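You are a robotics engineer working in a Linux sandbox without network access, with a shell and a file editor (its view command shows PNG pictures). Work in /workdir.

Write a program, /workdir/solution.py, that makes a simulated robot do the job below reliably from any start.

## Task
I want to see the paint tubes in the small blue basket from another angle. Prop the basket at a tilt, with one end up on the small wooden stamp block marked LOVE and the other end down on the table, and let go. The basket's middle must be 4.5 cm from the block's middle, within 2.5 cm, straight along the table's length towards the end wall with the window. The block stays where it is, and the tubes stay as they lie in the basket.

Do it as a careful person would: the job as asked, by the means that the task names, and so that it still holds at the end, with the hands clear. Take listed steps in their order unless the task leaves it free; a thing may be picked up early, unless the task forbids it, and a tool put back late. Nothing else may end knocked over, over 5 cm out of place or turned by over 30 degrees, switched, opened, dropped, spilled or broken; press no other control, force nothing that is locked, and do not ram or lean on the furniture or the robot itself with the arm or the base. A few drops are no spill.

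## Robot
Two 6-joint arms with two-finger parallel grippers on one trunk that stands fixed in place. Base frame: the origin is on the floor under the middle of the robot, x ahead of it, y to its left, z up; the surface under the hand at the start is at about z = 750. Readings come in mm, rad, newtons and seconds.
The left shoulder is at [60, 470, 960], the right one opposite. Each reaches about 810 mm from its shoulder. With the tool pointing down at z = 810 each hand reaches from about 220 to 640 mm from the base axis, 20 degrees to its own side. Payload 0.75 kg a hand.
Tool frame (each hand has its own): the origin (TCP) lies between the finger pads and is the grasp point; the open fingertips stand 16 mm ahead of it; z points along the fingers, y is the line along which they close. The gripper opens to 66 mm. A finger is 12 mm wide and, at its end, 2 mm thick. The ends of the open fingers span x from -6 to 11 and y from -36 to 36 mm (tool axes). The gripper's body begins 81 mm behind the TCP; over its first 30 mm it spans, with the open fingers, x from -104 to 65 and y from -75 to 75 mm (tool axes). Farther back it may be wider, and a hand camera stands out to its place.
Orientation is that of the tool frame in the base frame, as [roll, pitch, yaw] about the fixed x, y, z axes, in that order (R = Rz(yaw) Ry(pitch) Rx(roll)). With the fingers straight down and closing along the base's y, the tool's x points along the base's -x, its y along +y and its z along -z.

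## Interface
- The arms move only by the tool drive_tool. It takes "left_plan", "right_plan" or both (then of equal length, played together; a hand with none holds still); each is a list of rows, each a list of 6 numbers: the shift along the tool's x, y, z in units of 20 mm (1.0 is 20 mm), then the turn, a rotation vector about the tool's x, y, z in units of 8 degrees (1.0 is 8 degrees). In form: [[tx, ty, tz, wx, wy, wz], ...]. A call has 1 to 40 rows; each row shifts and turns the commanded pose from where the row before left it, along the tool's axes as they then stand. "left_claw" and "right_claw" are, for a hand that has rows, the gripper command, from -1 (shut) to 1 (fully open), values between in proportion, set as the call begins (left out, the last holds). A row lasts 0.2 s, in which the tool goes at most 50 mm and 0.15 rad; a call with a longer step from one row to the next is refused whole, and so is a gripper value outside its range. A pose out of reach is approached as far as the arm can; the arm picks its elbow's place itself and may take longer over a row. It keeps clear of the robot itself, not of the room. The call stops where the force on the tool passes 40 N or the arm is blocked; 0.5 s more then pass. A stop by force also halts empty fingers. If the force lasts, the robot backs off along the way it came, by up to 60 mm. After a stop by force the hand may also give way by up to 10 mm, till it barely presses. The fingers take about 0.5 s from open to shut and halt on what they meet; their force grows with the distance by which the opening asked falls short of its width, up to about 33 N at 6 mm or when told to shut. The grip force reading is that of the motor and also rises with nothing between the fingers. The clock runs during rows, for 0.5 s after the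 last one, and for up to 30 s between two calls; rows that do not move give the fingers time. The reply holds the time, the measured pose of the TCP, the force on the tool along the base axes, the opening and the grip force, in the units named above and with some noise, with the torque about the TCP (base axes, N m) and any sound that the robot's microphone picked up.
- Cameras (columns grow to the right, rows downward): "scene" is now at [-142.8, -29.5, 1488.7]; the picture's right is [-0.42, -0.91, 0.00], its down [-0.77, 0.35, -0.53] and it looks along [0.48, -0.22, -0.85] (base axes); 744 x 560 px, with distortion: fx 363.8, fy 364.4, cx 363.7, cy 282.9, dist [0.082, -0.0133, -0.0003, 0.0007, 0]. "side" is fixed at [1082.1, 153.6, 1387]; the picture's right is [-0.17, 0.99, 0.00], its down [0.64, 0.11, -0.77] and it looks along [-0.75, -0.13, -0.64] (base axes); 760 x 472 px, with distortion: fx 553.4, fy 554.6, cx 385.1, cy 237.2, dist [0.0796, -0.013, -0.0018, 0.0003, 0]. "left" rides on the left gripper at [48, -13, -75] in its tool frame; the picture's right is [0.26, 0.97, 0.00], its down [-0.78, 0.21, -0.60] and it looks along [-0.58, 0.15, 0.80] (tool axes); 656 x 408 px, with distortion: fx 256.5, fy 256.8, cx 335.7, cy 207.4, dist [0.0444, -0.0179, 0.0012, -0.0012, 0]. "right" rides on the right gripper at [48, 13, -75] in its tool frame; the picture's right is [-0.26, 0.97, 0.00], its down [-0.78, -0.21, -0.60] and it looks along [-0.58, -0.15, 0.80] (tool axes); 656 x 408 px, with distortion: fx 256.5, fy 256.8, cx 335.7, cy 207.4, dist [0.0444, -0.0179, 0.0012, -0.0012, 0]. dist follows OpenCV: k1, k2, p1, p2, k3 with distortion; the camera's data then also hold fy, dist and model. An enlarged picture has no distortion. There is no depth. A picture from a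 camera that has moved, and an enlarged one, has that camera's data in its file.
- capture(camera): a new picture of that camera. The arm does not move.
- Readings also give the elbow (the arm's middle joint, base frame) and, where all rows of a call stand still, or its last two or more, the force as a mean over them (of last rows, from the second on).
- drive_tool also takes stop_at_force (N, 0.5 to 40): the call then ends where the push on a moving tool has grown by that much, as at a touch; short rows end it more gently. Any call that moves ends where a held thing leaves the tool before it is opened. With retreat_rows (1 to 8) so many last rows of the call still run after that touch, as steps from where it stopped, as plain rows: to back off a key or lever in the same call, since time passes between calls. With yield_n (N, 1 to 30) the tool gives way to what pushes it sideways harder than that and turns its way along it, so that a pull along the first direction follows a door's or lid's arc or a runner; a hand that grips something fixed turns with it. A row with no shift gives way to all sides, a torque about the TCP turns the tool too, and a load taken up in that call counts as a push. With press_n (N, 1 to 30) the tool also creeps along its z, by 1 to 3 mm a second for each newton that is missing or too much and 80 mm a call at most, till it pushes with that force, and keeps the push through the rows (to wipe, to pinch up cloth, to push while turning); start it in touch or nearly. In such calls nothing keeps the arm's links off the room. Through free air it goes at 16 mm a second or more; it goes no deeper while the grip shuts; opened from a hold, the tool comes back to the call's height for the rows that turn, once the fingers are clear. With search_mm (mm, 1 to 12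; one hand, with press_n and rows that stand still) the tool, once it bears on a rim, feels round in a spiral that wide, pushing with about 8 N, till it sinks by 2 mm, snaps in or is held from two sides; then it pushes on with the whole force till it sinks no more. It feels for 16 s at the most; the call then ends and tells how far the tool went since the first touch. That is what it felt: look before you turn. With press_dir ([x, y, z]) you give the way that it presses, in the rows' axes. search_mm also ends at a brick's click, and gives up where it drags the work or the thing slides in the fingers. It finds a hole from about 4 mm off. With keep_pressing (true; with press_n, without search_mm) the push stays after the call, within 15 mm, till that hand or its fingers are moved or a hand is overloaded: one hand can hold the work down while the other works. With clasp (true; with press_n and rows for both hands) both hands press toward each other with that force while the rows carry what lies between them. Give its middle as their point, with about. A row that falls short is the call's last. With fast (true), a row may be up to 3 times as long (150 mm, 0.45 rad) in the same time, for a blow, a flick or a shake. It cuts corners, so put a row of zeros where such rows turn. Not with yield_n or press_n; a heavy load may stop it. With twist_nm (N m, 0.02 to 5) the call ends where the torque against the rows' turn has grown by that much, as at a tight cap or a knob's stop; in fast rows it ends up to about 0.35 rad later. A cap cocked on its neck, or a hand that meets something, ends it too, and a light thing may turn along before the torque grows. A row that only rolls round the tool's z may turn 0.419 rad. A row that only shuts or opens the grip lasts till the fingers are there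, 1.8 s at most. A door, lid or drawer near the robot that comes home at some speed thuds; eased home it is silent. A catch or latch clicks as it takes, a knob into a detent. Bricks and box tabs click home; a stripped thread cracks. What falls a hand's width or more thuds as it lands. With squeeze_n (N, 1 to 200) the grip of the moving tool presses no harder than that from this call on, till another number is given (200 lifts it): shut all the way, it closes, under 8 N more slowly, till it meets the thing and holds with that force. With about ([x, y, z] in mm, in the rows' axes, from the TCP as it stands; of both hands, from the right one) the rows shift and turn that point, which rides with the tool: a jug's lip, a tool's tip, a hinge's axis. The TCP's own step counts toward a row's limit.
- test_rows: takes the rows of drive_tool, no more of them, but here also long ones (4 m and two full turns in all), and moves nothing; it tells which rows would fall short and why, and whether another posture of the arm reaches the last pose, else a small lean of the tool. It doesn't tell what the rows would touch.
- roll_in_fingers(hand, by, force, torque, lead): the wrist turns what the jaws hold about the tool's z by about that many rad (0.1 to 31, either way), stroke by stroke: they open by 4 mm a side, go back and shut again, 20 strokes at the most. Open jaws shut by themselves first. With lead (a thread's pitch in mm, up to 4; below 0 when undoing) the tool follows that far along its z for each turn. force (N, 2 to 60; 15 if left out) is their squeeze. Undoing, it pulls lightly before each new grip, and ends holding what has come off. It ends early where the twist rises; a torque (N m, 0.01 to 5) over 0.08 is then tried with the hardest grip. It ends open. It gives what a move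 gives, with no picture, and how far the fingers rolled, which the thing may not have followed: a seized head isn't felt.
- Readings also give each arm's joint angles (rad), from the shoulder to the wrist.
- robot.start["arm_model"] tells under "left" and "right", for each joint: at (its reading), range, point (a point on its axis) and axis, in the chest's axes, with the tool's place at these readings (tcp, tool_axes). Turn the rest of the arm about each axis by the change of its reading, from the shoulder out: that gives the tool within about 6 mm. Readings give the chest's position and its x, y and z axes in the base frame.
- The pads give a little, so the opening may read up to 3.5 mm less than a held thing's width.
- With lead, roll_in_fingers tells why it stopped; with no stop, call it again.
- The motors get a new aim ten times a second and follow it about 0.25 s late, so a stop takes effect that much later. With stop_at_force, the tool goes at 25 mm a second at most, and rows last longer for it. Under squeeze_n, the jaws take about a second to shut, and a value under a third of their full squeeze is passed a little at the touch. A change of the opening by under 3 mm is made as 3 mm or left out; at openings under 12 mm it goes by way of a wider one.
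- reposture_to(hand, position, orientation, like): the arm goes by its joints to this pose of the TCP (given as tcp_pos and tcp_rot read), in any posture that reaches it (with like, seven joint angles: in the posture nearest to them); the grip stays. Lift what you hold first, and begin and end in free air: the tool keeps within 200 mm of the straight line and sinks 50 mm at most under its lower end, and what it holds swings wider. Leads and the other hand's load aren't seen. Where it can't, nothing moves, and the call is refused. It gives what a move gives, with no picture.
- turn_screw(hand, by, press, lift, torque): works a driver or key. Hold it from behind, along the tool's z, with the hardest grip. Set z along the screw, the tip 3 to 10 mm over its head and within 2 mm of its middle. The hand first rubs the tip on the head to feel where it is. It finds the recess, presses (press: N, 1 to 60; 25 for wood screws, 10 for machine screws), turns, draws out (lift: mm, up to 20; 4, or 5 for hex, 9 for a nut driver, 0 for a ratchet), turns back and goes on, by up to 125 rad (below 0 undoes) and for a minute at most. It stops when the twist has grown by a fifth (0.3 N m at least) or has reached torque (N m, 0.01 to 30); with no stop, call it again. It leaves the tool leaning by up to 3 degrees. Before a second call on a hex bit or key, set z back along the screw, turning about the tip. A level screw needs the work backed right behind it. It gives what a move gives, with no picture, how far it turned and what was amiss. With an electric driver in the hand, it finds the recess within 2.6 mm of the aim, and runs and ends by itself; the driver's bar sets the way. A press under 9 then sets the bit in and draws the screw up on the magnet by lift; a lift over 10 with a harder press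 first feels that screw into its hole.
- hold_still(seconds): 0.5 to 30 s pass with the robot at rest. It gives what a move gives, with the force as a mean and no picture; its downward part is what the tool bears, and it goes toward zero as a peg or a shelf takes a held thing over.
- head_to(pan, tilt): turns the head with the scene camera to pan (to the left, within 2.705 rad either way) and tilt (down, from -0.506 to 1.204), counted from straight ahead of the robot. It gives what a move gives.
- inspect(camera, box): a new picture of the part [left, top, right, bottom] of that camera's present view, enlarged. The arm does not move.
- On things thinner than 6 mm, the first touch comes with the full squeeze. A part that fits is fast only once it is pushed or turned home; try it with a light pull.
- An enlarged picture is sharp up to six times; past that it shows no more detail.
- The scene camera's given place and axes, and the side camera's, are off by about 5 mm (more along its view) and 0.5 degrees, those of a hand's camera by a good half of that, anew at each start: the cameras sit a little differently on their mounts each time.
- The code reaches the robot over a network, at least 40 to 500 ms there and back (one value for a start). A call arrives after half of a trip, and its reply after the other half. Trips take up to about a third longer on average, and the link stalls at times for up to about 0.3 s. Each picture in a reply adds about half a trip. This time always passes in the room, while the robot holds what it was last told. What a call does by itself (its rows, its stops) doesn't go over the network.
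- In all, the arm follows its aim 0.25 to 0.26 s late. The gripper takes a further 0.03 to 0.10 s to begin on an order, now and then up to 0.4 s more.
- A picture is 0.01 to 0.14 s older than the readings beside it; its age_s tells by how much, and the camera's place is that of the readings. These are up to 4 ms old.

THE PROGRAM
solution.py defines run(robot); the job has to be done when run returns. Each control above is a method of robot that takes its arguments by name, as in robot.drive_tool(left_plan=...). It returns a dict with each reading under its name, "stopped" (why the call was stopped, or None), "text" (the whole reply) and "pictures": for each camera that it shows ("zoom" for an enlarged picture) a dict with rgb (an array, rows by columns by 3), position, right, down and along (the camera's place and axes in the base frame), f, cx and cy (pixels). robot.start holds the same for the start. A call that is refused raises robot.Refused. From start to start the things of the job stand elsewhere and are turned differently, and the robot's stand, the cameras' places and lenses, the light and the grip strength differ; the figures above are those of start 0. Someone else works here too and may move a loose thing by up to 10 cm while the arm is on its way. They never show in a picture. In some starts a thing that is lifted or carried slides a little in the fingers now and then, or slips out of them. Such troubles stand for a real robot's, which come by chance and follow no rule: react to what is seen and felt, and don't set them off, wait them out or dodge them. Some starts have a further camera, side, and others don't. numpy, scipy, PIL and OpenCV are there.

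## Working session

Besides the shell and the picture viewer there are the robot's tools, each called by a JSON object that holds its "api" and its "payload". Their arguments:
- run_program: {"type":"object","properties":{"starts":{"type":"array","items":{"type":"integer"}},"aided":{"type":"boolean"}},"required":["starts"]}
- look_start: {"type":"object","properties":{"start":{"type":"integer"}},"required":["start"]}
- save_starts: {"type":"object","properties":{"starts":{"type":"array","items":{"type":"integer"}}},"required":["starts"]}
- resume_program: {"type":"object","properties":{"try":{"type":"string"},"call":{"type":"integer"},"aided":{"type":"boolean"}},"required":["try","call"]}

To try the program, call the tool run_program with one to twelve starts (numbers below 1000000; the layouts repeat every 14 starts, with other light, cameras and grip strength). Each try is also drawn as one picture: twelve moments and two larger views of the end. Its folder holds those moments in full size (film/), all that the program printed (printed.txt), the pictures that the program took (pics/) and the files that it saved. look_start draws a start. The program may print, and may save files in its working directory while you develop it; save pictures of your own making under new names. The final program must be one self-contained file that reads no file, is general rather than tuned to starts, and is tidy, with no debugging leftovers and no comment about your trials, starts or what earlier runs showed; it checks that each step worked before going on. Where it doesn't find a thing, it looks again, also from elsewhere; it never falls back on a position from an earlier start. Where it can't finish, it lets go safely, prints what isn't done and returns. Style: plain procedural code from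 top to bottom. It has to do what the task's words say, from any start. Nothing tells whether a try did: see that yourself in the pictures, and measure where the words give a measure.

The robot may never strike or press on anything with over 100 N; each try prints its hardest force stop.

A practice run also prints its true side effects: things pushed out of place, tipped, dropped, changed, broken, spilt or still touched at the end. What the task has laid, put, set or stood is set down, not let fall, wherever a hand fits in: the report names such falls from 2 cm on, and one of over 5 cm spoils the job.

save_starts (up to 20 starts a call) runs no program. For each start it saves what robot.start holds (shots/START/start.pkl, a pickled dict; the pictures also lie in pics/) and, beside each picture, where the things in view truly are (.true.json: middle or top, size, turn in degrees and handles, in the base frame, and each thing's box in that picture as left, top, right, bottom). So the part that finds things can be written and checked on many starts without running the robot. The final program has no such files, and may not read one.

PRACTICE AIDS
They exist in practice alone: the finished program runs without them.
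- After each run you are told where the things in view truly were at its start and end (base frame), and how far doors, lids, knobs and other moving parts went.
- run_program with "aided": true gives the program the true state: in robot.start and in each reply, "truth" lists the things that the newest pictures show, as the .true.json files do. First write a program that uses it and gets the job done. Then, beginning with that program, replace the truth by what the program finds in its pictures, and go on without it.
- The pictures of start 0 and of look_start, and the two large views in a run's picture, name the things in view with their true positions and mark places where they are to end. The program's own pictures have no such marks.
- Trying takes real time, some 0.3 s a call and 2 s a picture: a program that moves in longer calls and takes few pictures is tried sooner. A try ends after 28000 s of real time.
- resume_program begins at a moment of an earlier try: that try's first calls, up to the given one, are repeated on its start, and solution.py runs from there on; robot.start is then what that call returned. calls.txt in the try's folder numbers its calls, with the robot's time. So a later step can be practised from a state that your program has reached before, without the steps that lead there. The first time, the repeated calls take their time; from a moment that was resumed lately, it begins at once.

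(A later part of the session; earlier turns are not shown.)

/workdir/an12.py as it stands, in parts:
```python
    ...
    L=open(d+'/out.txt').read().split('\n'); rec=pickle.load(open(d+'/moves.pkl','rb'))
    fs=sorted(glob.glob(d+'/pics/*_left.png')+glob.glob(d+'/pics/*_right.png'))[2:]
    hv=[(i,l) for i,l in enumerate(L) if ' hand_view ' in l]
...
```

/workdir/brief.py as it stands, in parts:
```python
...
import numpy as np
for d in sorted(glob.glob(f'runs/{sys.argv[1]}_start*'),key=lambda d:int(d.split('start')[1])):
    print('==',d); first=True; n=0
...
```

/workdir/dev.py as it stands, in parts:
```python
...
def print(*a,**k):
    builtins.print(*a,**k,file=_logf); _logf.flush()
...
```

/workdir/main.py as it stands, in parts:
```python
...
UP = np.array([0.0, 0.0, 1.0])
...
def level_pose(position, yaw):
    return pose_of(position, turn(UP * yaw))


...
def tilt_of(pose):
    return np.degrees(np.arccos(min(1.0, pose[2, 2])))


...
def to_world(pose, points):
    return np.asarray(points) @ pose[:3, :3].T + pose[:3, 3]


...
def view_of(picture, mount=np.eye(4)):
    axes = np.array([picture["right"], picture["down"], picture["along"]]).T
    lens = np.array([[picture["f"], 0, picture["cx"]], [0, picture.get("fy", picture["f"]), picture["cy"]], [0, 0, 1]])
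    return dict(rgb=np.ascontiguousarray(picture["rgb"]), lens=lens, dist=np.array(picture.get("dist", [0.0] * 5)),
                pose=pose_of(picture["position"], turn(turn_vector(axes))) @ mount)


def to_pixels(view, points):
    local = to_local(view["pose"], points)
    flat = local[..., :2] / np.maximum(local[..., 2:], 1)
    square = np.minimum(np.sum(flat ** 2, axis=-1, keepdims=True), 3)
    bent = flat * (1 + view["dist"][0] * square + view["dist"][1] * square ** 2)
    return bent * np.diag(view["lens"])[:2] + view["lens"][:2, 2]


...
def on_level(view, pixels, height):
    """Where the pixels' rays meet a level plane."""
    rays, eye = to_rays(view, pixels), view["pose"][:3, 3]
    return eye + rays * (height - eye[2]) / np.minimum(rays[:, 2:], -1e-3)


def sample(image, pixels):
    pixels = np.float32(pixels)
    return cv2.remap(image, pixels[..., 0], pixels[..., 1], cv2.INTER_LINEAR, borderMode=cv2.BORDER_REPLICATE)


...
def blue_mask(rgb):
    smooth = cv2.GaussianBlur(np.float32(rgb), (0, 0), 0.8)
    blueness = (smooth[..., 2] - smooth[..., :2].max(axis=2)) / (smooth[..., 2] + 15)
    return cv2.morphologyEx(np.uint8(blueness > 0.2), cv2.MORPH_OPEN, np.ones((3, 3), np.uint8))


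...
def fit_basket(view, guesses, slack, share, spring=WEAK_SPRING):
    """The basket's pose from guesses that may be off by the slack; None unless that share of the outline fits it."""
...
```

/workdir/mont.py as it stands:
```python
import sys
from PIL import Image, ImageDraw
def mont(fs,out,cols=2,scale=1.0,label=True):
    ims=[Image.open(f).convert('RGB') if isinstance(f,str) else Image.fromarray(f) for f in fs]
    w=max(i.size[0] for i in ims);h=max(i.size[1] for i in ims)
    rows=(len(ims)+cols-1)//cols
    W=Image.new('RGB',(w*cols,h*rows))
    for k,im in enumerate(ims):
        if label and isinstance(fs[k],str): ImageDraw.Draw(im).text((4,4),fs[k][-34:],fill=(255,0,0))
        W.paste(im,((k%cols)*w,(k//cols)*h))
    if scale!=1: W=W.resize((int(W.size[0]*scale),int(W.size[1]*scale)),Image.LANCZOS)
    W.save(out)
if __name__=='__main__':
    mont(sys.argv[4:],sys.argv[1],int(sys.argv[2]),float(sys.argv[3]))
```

{"api": "run_program", "payload": {"starts": [100,101,102,103,104,105,106,107,108,109,110,111]}}

```text
start 100: the program ran to its end; ended at 119 s after 117 calls; force stops 0; side effects: none; picture: runs/016_start100/film.png
truly, at the start (base frame, mm): small basket middle [597.0, 136.0, 789.0], turned -45.0 degrees; craft table top [467.0, -325.0, 750.0], turned -45.0 degrees; rubber stamp middle [412.0, -107.0, 762.0], turned -45.0 degrees; badge front middle [523.0, -283.0, 754.0], turned -135.0 degrees; badge back middle [467.0, -339.0, 753.0], turned -135.0 degrees; gift box lid middle [619.0, -202.0, 760.0], turned -135.0 degrees; badge front middle [566.0, -325.0, 754.0], turned -135.0 degrees; badge back middle [509.0, -382.0, 753.0], turned -135.0 degrees; plain card middle [410.0, -438.0, 750.0], turned -135.0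 degrees; badge front middle [608.0, -368.0, 754.0], turned -135.0 degrees; wooden rosette middle [672.0, -262.0, 754.0], turned -135.0 degrees; badge back middle [552.0, -424.0, 753.0], turned -135.0 degrees; wooden plaque middle [693.0, -106.0, 756.0], turned -135.0 degrees; gift tag middle [308.0, -513.0, 751.0], turned -135.0 degrees; paint tube middle [576.0, 158.0, 767.0], turned -45.0 degrees; separated paint bottle middle [774.0, -138.0, 800.0], turned -135.0 degrees
truly, at the end (base frame, mm): small basket middle [450.0, -76.0, 807.0], turned -45.0 degrees; craft table top [467.0, -325.0, 750.0], turned -45.0 degrees; plain card middle [410.0, -438.0, 750.0], turned -135.0 degrees; badge back middle [467.0, -339.0, 753.0], turned -135.0 degrees; gift tag middle [308.0, -513.0, 751.0], turned -135.0 degrees; badge back middle [509.0, -382.0, 753.0], turned -135.0 degrees; badge front middle [523.0, -283.0, 754.0], turned -135.0 degrees; rubber stamp middle [412.0, -107.0, 762.0], turned -45.0 degrees; paint tube middle [457.0, -89.0, 785.0], turned -45.0 degrees; badge front middle [566.0, -325.0, 754.0], turned -135.0 degrees; badge back middle [552.0, -424.0, 753.0], turned -135.0 degrees; gift tag middle [385.0, -590.0, 751.0], turned -135.0 degrees; paint tube middle [425.0, -56.0, 785.0], turned -45.0 degrees
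The basket is propped on the block.

start 101: the program ran to its end; ended at 121 s after 114 calls; force stops 0; side effects: none; picture: runs/016_start101/film.png
truly, at the start (base frame, mm): small basket middle [597.0, 50.0, 789.0], turned -45.0 degrees; craft table top [538.0, -325.0, 750.0], turned -45.0 degrees; rubber stamp middle [470.0, -121.0, 762.0], turned -45.0 degrees; paint tube middle [576.0, 72.0, 767.0], turned -45.0 degrees; badge back middle [538.0, -339.0, 753.0], turned -135.0 degrees; badge front middle [594.0, -283.0, 754.0], turned -135.0 degrees; paint tube middle [609.0, 39.0, 767.0], turned -45.0 degrees
truly, at the end (base frame, mm): small basket middle [508.0, -89.0, 807.0], turned -45.0 degrees; craft table top [538.0, -325.0, 750.0], turned -45.0 degrees; gift tag middle [379.0, -513.0, 751.0], turned -135.0 degrees; plain card middle [481.0, -438.0, 750.0], turned -135.0 degrees; badge back middle [538.0, -339.0, 753.0], turned -135.0 degrees; rubber stamp middle [470.0, -121.0, 762.0], turned -45.0 degrees; badge back middle [580.0, -382.0, 753.0], turned -135.0 degrees
The right arm stopped: stopped in row 9 (right hand): the held thing left the tool; the commanded pose is now the measured one
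The basket is propped on the block.

start 102: the program ran to its end; ended at 106 s after 91 calls; force stops 0; side effects: none; picture: runs/016_start102/film.png
truly, at the start (base frame, mm): small basket middle [637.0, 87.0, 789.0], turned -45.0 degrees; craft table top [467.0, -396.0, 750.0], turned -45.0 degrees; rubber stamp middle [487.0, -127.0, 762.0], turned -45.0 degrees; badge front middle [523.0, -354.0, 754.0], turned -135.0 degrees; badge back middle [467.0, -410.0, 753.0], turned -135.0 degrees; gift box lid middle [619.0, -272.0, 760.0], turned -135.0 degrees; paint tube middle [617.0, 109.0, 767.0], turned -45.0 degrees
truly, at the end (base frame, mm): small basket middle [525.0, -98.0, 807.0], turned -45.0 degrees; craft table top [467.0, -396.0, 750.0], turned -45.0 degrees; badge back middle [467.0, -410.0, 753.0], turned -135.0 degrees; plain card middle [410.0, -509.0, 750.0], turned -135.0 degrees; badge front middle [523.0, -354.0, 754.0], turned -135.0 degrees; badge back middle [509.0, -453.0, 753.0], turned -135.0 degrees; gift tag middle [308.0, -583.0, 751.0], turned -135.0 degrees; rubber stamp middle [487.0, -127.0, 762.0], turned -45.0 degrees; badge front middle [566.0, -396.0, 754.0], turned -135.0 degrees; badge back middle [552.0, -495.0, 753.0], turned -135.0 degrees
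The basket is propped on the block.

start 103: the program ran to its end; ended at 148 s after 127 calls; force stops 0; side effects: none; picture: runs/016_start103/film.png
truly, at the start (base frame, mm): small basket middle [601.0, 162.0, 789.0], turned -45.0 degrees; craft table top [467.0, -325.0, 750.0], turned -45.0 degrees; rubber stamp middle [435.0, -115.0, 762.0], turned -45.0 degrees; badge front middle [523.0, -283.0, 754.0], turned -135.0 degrees; badge back middle [467.0, -339.0, 753.0], turned -135.0 degrees; gift box lid middle [619.0, -202.0, 760.0], turned -135.0 degrees; badge front middle [566.0, -325.0, 754.0], turned -135.0 degrees; badge back middle [509.0, -382.0, 753.0], turned -135.0 degrees; wooden plaque middle [693.0, -106.0, 756.0], turned -135.0 degrees; paint tube middle [580.0, 184.0, 767.0], turned -45.0 degrees; paint tube middle [612.0, 151.0, 767.0], turned -45.0 degrees; plain card middle [410.0, -438.0, 750.0], turned -135.0 degrees; wooden rosette middle [672.0, -262.0, 754.0], turned -135.0 degrees; badge front middle [608.0, -368.0, 754.0], turned -135.0 degrees
truly, at the end (base frame, mm): small basket middle [471.0, -83.0, 807.0], turned -45.0 degrees; craft table top [467.0, -325.0, 750.0], turned -45.0 degrees; plain card middle [410.0, -438.0, 750.0], turned -135.0 degrees; badge back middle [467.0, -339.0, 753.0], turned -135.0 degrees; gift tag middle [308.0, -513.0, 751.0], turned -135.0 degrees; badge back middle [509.0, -382.0, 753.0], turned -135.0 degrees; badge front middle [523.0, -283.0, 754.0], turned -135.0 degrees; rubber stamp middle [435.0, -115.0, 762.0], turned -45.0 degrees; badge front middle [566.0, -325.0, 754.0], turned -135.0 degrees; badge back middle [552.0, -424.0, 753.0], turned -135.0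 degrees; gift tag middle [385.0, -590.0, 751.0], turned -135.0 degrees; paint tube middle [480.0, -97.0, 785.0], turned -46.0 degrees; paint tube middle [447.0, -64.0, 785.0], turned -46.0 degrees
The basket is propped on the block.

start 104: the program ran to its end; ended at 119 s after 95 calls; force stops 0; side effects: none; picture: runs/016_start104/film.png
truly, at the start (base frame, mm): small basket middle [611.0, 175.0, 789.0], turned -45.0 degrees; craft table top [467.0, -325.0, 750.0], turned -45.0 degrees; paint tube middle [590.0, 198.0, 767.0], turned -45.0 degrees; paint tube middle [623.0, 165.0, 767.0], turned -45.0 degrees; rubber stamp middle [455.0, -118.0, 762.0], turned -45.0 degrees; clip box middle [756.0, 304.0, 767.0], turned -45.0 degrees; badge front middle [523.0, -283.0, 754.0], turned -135.0 degrees
truly, at the end (base frame, mm): small basket middle [493.0, -87.0, 807.0], turned -45.0 degrees; craft table top [467.0, -325.0, 750.0], turned -45.0 degrees; plain card middle [410.0, -438.0, 750.0], turned -135.0 degrees; badge back middle [467.0, -339.0, 753.0], turned -135.0 degrees; gift tag middle [308.0, -513.0, 751.0], turned -135.0 degrees; badge back middle [509.0, -382.0, 753.0], turned -135.0 degrees; badge front middle [523.0, -283.0, 754.0], turned -135.0 degrees; rubber stamp middle [455.0, -118.0, 762.0], turned -45.0 degrees; badge front middle [566.0, -325.0, 754.0], turned -135.0 degrees; badge back middle [552.0, -424.0, 753.0], turned -135.0 degrees; gift tag middle [386.0, -590.0, 751.0], turned -135.0 degrees; paint tube middle [499.0, -100.0, 785.0], turned -45.0 degrees; paint tube middle [467.0, -68.0, 785.0], turned -45.0 degrees
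The basket is propped on the block.

start 105: the program ran to its end; ended at 69 s after 56 calls; force stops 0; side effects: none; picture: runs/016_start105/film.png
truly, at the start (base frame, mm): small basket middle [591.0, 35.0, 789.0], turned -45.0 degrees; craft table top [467.0, -325.0, 750.0], turned -45.0 degrees; rubber stamp middle [455.0, -120.0, 762.0], turned -45.0 degrees; badge back middle [467.0, -339.0, 753.0], turned -135.0 degrees; badge front middle [523.0, -283.0, 754.0], turned -135.0 degrees
truly, at the end (base frame, mm): small basket middle [493.0, -88.0, 807.0], turned -45.0 degrees; craft table top [467.0, -325.0, 750.0], turned -45.0 degrees; plain card middle [410.0, -438.0, 750.0], turned -135.0 degrees; badge back middle [467.0, -339.0, 753.0], turned -135.0 degrees; gift tag middle [308.0, -513.0, 751.0], turned -135.0 degrees; badge back middle [509.0, -382.0, 753.0], turned -135.0 degrees; badge front middle [523.0, -283.0, 754.0], turned -135.0 degrees; rubber stamp middle [455.0, -120.0, 762.0], turned -45.0 degrees; badge front middle [566.0, -325.0, 754.0], turned -135.0 degrees; badge back middle [552.0, -424.0, 753.0], turned -135.0 degrees; gift tag middle [385.0, -590.0, 751.0], turned -135.0 degrees; paint tube middle [503.0, -103.0, 785.0], turned -46.0 degrees; paint tube middle [470.0, -70.0, 785.0], turned -46.0 degrees
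The basket is propped on the block.

start 106: the program ran to its end; ended at 180 s after 143 calls; force stops 0; side effects: none; picture: runs/016_start106/film.png
truly, at the start (base frame, mm): small basket middle [682.0, 173.0, 789.0], turned -45.0 degrees; craft table top [467.0, -325.0, 750.0], turned -45.0 degrees; rubber stamp middle [485.0, -95.0, 762.0], turned -45.0 degrees
truly, at the end (base frame, mm): small basket middle [520.0, -65.0, 807.0], turned -45.0 degrees; craft table top [467.0, -325.0, 750.0], turned -45.0 degrees; plain card middle [410.0, -438.0, 750.0], turned -135.0 degrees; badge back middle [467.0, -339.0, 753.0], turned -135.0 degrees; gift tag middle [308.0, -513.0, 751.0], turned -135.0 degrees; badge back middle [509.0, -382.0, 753.0], turned -135.0 degrees; badge front middle [523.0, -283.0, 754.0], turned -135.0 degrees; badge front middle [566.0, -325.0, 754.0], turned -135.0 degrees; badge back middle [552.0, -424.0, 753.0], turned -135.0 degrees; gift tag middle [386.0, -590.0, 751.0], turned -135.0 degrees; rubber stamp middle [485.0, -95.0, 762.0], turned -45.0 degrees
The basket is propped on the block.

start 107: the program ran to its end; ended at 119 s after 93 calls; force stops 0; side effects: none; picture: runs/016_start107/film.png
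truly, at the start (base frame, mm): small basket middle [619.0, 125.0, 789.0], turned -45.0 degrees; craft table top [467.0, -325.0, 750.0], turned -45.0 degrees; rubber stamp middle [467.0, -126.0, 762.0], turned -45.0 degrees; badge back middle [467.0, -339.0, 753.0], turned -135.0 degrees; badge front middle [523.0, -283.0, 754.0], turned -135.0 degrees; paint tube middle [598.0, 147.0, 767.0], turned -45.0 degrees; gift box lid middle [619.0, -202.0, 760.0], turned -135.0 degrees; badge back middle [509.0, -382.0, 753.0], turned -135.0 degrees
truly, at the end (base frame, mm): small basket middle [501.0, -96.0, 808.0], turned -45.0 degrees; craft table top [467.0, -325.0, 750.0], turned -45.0 degrees; plain card middle [410.0, -438.0, 750.0], turned -135.0 degrees; badge back middle [467.0, -339.0, 753.0], turned -135.0 degrees; gift tag middle [308.0, -513.0, 751.0], turned -135.0 degrees; badge back middle [509.0, -382.0, 753.0], turned -135.0 degrees; badge front middle [523.0, -283.0, 754.0], turned -135.0 degrees; rubber stamp middle [467.0, -126.0, 762.0], turned -45.0 degrees; badge front middle [566.0, -325.0, 754.0], turned -135.0 degrees; badge back middle [552.0, -424.0, 753.0], turned -135.0 degrees; gift tag middle [385.0, -590.0, 751.0], turned -135.0 degrees; paint tube middle [509.0, -112.0, 786.0], turned -45.0 degrees; paint tube middle [476.0, -79.0, 786.0], turned -45.0 degrees
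The basket is propped on the block.

start 108: the program ran to its end; ended at 125 s after 85 calls; force stops 0; side effects: none; picture: runs/016_start108/film.png
truly, at the start (base frame, mm): small basket middle [575.0, 105.0, 789.0], turned -45.0 degrees; craft table top [467.0, -325.0, 750.0], turned -45.0 degrees; rubber stamp middle [455.0, -145.0, 762.0], turned -45.0 degrees; paint tube middle [554.0, 127.0, 767.0], turned -45.0 degrees; paint tube middle [587.0, 95.0, 767.0], turned -45.0 degrees; badge front middle [523.0, -283.0, 754.0], turned -135.0 degrees; badge back middle [467.0, -339.0, 753.0], turned -135.0 degrees
truly, at the end (base frame, mm): small basket middle [491.0, -114.0, 807.0], turned -45.0 degrees; craft table top [467.0, -325.0, 750.0], turned -45.0 degrees; plain card middle [410.0, -438.0, 750.0], turned -135.0 degrees; badge back middle [467.0, -339.0, 753.0], turned -135.0 degrees; gift tag middle [308.0, -513.0, 751.0], turned -135.0 degrees; badge back middle [509.0, -382.0, 753.0], turned -135.0 degrees; badge front middle [523.0, -283.0, 754.0], turned -135.0 degrees; rubber stamp middle [455.0, -145.0, 762.0], turned -45.0 degrees; badge front middle [566.0, -325.0, 754.0], turned -135.0 degrees; paint tube middle [501.0, -125.0, 784.0], turned -45.0 degrees; badge back middle [552.0, -424.0, 753.0], turned -135.0 degrees; paint tube middle [468.0, -93.0, 784.0], turned -45.0 degrees; gift tag middle [385.0, -590.0, 751.0], turned -135.0 degrees
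The basket is propped on the block.

start 109: the program ran to its end; ended at 135 s after 93 calls; force stops 0; side effects: none; picture: runs/016_start109/film.png
truly, at the start (base frame, mm): small basket middle [536.0, 62.0, 789.0], turned -45.0 degrees; craft table top [431.0, -361.0, 750.0], turned -45.0 degrees; rubber stamp middle [454.0, -148.0, 762.0], turned -45.0 degrees; badge front middle [488.0, -318.0, 754.0], turned -135.0 degrees; badge back middle [431.0, -375.0, 753.0], turned -135.0 degrees; gift box lid middle [583.0, -237.0, 760.0], turned -135.0 degrees; paint tube middle [548.0, 52.0, 767.0], turned -45.0 degrees; paint tube middle [515.0, 84.0, 767.0], turned -45.0 degrees; badge front middle [530.0, -361.0, 754.0], turned -135.0 degrees; badge back middle [474.0, -417.0, 753.0], turned -135.0 degrees; wooden plaque middle [658.0, -141.0, 756.0], turned -135.0 degrees; plain card middle [375.0, -474.0, 750.0], turned -135.0 degrees; wooden rosette middle [636.0, -297.0, 754.0], turned -135.0 degrees
truly, at the end (base frame, mm): small basket middle [493.0, -116.0, 807.0], turned -45.0 degrees; craft table top [431.0, -361.0, 750.0], turned -45.0 degrees; badge back middle [431.0, -375.0, 753.0], turned -135.0 degrees; plain card middle [375.0, -474.0, 750.0], turned -135.0 degrees; badge front middle [488.0, -318.0, 754.0], turned -135.0 degrees; badge back middle [474.0, -417.0, 753.0], turned -135.0 degrees; gift tag middle [272.0, -548.0, 751.0], turned -135.0 degrees; rubber stamp middle [454.0, -148.0, 762.0], turned -45.0 degrees; badge front middle [530.0, -361.0, 754.0], turned -135.0 degrees; badge back middle [516.0, -460.0, 753.0], turned -135.0 degrees; paint tube middle [501.0, -131.0, 785.0], turned -45.0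 degrees; paint tube middle [469.0, -99.0, 785.0], turned -45.0 degrees; badge front middle [573.0, -403.0, 754.0], turned -135.0 degrees; gift box lid middle [583.0, -237.0, 760.0], turned -135.0 degrees; gift tag middle [350.0, -626.0, 751.0], turned -135.0 degrees
The basket is propped on the block.

start 110: the program ran to its end; ended at 95 s after 94 calls; force stops 0; side effects: none; picture: runs/016_start110/film.png
truly, at the start (base frame, mm): small basket middle [607.0, 130.0, 789.0], turned -45.0 degrees; craft table top [467.0, -325.0, 750.0], turned -45.0 degrees; paint tube middle [586.0, 152.0, 767.0], turned -45.0 degrees; paint tube middle [619.0, 119.0, 767.0], turned -45.0 degrees; rubber stamp middle [495.0, -92.0, 762.0], turned -45.0 degrees; badge back middle [467.0, -339.0, 753.0], turned -135.0 degrees; clip box middle [757.0, 304.0, 767.0], turned -45.0 degrees; badge front middle [523.0, -283.0, 754.0], turned -135.0 degrees
truly, at the end (base frame, mm): small basket middle [532.0, -63.0, 807.0], turned -45.0 degrees; craft table top [467.0, -325.0, 750.0], turned -45.0 degrees; plain card middle [410.0, -438.0, 750.0], turned -135.0 degrees; badge back middle [467.0, -339.0, 753.0], turned -135.0 degrees; gift tag middle [308.0, -513.0, 751.0], turned -135.0 degrees; badge back middle [509.0, -382.0, 753.0], turned -135.0 degrees; badge front middle [523.0, -283.0, 754.0], turned -135.0 degrees; badge front middle [566.0, -325.0, 754.0], turned -135.0 degrees; badge back middle [552.0, -424.0, 753.0], turned -135.0 degrees; gift tag middle [385.0, -590.0, 751.0], turned -135.0 degrees; rubber stamp middle [495.0, -92.0, 762.0], turned -45.0 degrees
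The basket is propped on the block.

start 111: the program ran to its end; ended at 141 s after 111 calls; force stops 0; side effects: none; picture: runs/016_start111/film.png
truly, at the start (base frame, mm): small basket middle [592.0, 86.0, 789.0], turned -45.0 degrees; craft table top [431.0, -360.0, 750.0], turned -45.0 degrees; rubber stamp middle [451.0, -86.0, 762.0], turned -45.0 degrees; paint tube middle [571.0, 108.0, 767.0], turned -45.0 degrees; paint tube middle [604.0, 75.0, 767.0], turned -45.0 degrees; badge front middle [488.0, -318.0, 754.0], turned -135.0 degrees; gift box lid middle [583.0, -237.0, 760.0], turned -135.0 degrees; badge back middle [431.0, -375.0, 753.0], turned -135.0 degrees; badge front middle [530.0, -360.0, 754.0], turned -135.0 degrees; clip box middle [721.0, 269.0, 767.0], turned -45.0 degrees; wooden plaque middle [658.0, -141.0, 756.0], turned -135.0 degrees; badge back middle [474.0, -417.0, 753.0], turned -135.0 degrees
truly, at the end (base frame, mm): small basket middle [488.0, -52.0, 807.0], turned -45.0 degrees; craft table top [431.0, -360.0, 750.0], turned -45.0 degrees; badge back middle [431.0, -375.0, 753.0], turned -135.0 degrees; plain card middle [375.0, -474.0, 750.0], turned -135.0 degrees; badge front middle [488.0, -318.0, 754.0], turned -135.0 degrees; badge back middle [474.0, -417.0, 753.0], turned -135.0 degrees; gift tag middle [272.0, -548.0, 751.0], turned -135.0 degrees; badge front middle [530.0, -360.0, 754.0], turned -135.0 degrees; badge back middle [516.0, -459.0, 753.0], turned -135.0 degrees; rubber stamp middle [451.0, -87.0, 762.0], turned -45.0 degrees; badge front middle [573.0, -403.0, 754.0], turned -135.0 degrees; gift box lid middle [583.0, -237.0, 760.0], turned -135.0 degrees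; gift tag middle [350.0, -626.0, 751.0], turned -135.0 degrees
The basket is propped on the block.
```

```bash
cd /workdir && python3 - <<'EOF'
import numpy as np
R={100:([450,-76,807],[412,-107],[412,-107]),101:([508,-89,807],[470,-121],[470,-121]),102:([525,-98,807],[487,-127],[487,-127]),103:([471,-83,807],[435,-115],[435,-115]),104:([493,-87,807],[455,-118],[455,-118]),105:([493,-88,807],[455,-120],[455,-120]),106:([520,-65,807],[485,-95],[485,-95]),107:([501,-96,808],[467,-126],[467,-126]),108:([491,-114,807],[455,-145],[455,-145]),109:([493,-116,807],[454,-148],[454,-148]),110:([532,-63,807],[495,-92],[495,-92]),111:([488,-52,807],[451,-86],[451,-87])}
a=np.array([1,1])/2**.5;b=np.array([-1,1])/2**.5
for k,(B,s0,s1) in R.items():
    d=np.array(B[:2])-s1; print(k,'along %.1f side %.1f miss %.1f block moved %.1f'%(d@a,d@b,np.hypot(d@a-45,d@b),np.hypot(*(np.array(s1)-s0))))
EOF
ls runs/016_start101/film; for k in $(seq 100 111); do ls runs/016_start$k/pics/*_zoom.png | tail -1; done > /tmp/l.txt; python3 mont.py m.png 4 0.55 $(cat /tmp/l.txt); for k in $(seq 100 111); do echo $k pinches $(grep -c -E 'claw[^,]*-1' runs/016_start$k/calls.txt); done; head -5 runs/016_start101/calls.txt | cut -c1-200
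```

```text
100 along 48.8 side -4.9 miss 6.2 block moved 0.0
101 along 49.5 side -4.2 miss 6.2 block moved 0.0
102 along 47.4 side -6.4 miss 6.8 block moved 0.0
103 along 48.1 side -2.8 miss 4.2 block moved 0.0
104 along 48.8 side -4.9 miss 6.2 block moved 0.0
105 along 49.5 side -4.2 miss 6.2 block moved 0.0
106 along 46.0 side -3.5 miss 3.7 block moved 0.0
107 along 45.3 side -2.8 miss 2.8 block moved 0.0
108 along 47.4 side -3.5 miss 4.3 block moved 0.0
109 along 50.2 side -4.9 miss 7.2 block moved 0.0
110 along 46.7 side -5.7 miss 5.9 block moved 0.0
111 along 50.9 side -1.4 miss 6.1 block moved 1.0
00_0s.png
01_7s.png
02_20s.png
03_33s.png
04_49s.png
05_55s.png
06_72s.png
07_78s.png
08_91s.png
09_102s.png
10_121s.png
11_121s.png
100 pinches 0
101 pinches 0
102 pinches 0
103 pinches 0
104 pinches 0
105 pinches 0
106 pinches 0
107 pinches 0
108 pinches 0
109 pinches 0
110 pinches 0
111 pinches 0
1 3.2 s drive_tool
2 7.0 s drive_tool
3 7.1 s capture
4 7.3 s inspect
5 7.4 s capture
```

View /workdir/m.png

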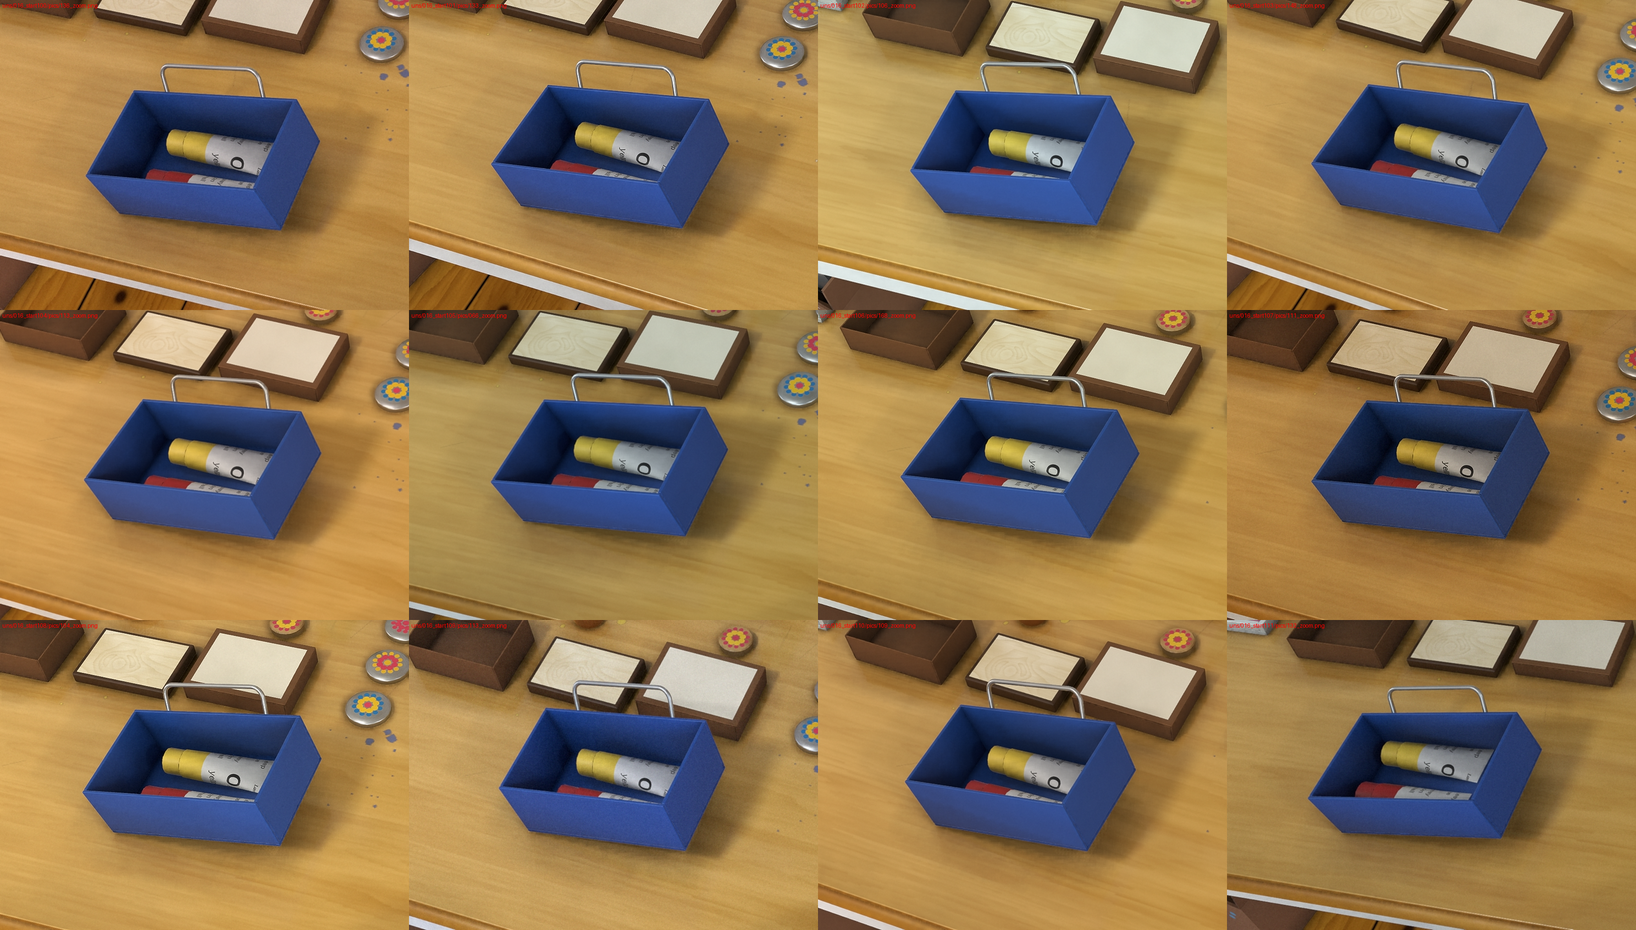

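View /workdir/runs/016_start101/film.png

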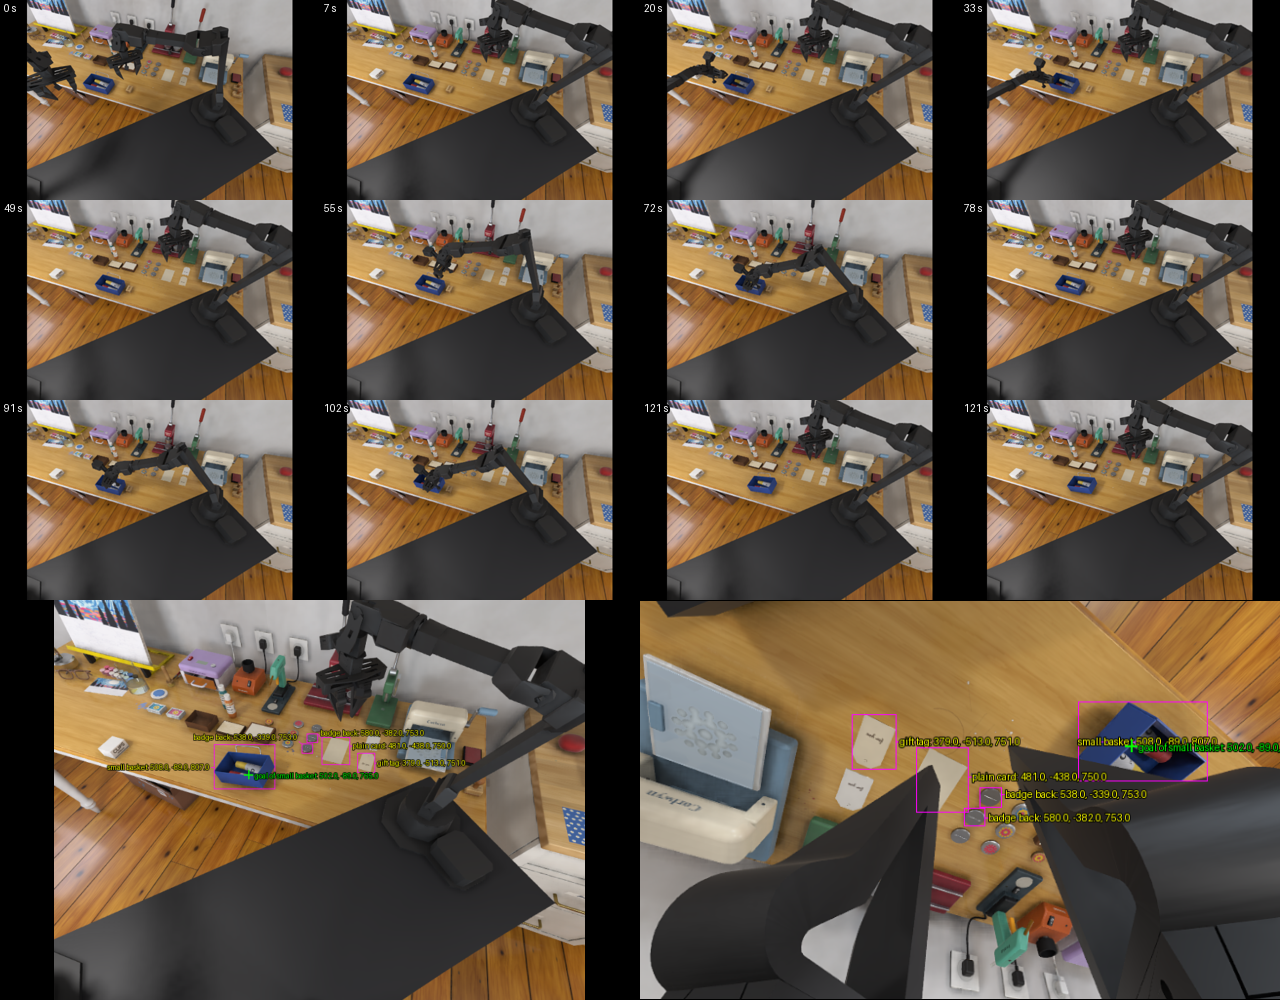

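```bash
cd /workdir && cat > an15.py <<'EOF'
from an6 import *
import sys,re
from PIL import Image
def load(f):
    p=json.load(open(f.replace('.png','.json'))); p['rgb']=np.array(Image.open(f).convert('RGB')); return view_of(p)
def fit(v):
    _,_,st,c=cv2.connectedComponentsWithStats(blue_mask(v['rgb'])); k=1+np.argmax(st[1:,4]); s=on_level(v,c[k],777)[0]
    return fit_basket(v,[level_pose(s-UP*27,np.pi/4)],40,0.5)
def cap(v,B):
    u,w=np.meshgrid(np.arange(-80,80,.5),np.arange(-46,10,.5)); P=to_world(B,np.dstack([u,w,np.full(u.shape,20.)]))
    c=sample(np.float32(v['rgb']),to_pixels(v,P)); m=np.uint8((c[...,2]<0.55*c[...,1])&(c[...,1]>0.68*c[...,0])&(c[...,0]>50))
    n,l,st,ce=cv2.connectedComponentsWithStats(cv2.morphologyEx(m,cv2.MORPH_CLOSE,np.ones((5,5),np.uint8))); k=1+np.argmax(st[1:,4])
    return np.array([np.percentile(u[l==k],97),np.percentile(w[l==k],3)])
for d in sorted(glob.glob(f'runs/{sys.argv[1]}_start*'),key=lambda d:int(d.split('start')[1])):
    Z=sorted(glob.glob(d+'/pics/*_zoom.png')); H=[f.split('_')[-1][0] for f in sorted(glob.glob(d+'/pics/*_left.png')+glob.glob(d+'/pics/*_right.png'))[2:]]
    v0,v1=load(Z[0]),load(Z[-1]); B0,B1=fit(v0),fit(v1)
    print(d[9:],''.join(H),'tilt %.1f'%tilt_of(B1),'yellow cap shift',cap(v1,B1)-cap(v0,B0),open(d+'/printed.txt').read().count('left the tool'),'slip-outs')
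EOF
python3 an15.py 016; cmp main.py solution.py
```

```text
start100 llllrr tilt 12.8 yellow cap shift [-1.  0.] 0 slip-outs
start101 llrrrr tilt 12.6 yellow cap shift [ 2. -4.] 1 slip-outs
start102 llrr tilt 13.2 yellow cap shift [-0. -2.] 0 slip-outs
start103 llllrr tilt 12.8 yellow cap shift [ 0. -2.] 0 slip-outs
start104 llrr tilt 12.2 yellow cap shift [-1.  1.] 0 slip-outs
start105 rr tilt 12.6 yellow cap shift [ 2. -2.] 0 slip-outs
start106 llllrr tilt 12.9 yellow cap shift [ 2. -0.] 0 slip-outs
start107 llrr tilt 13.0 yellow cap shift [-2. -2.] 0 slip-outs
start108 llrr tilt 12.9 yellow cap shift [3. 0.] 0 slip-outs
start109 llrr tilt 12.6 yellow cap shift [ 0. -1.] 0 slip-outs
start110 llrr tilt 13.3 yellow cap shift [ 0. -2.] 0 slip-outs
start111 llrrrr tilt 12.8 yellow cap shift [18. -7.] 0 slip-outs
```

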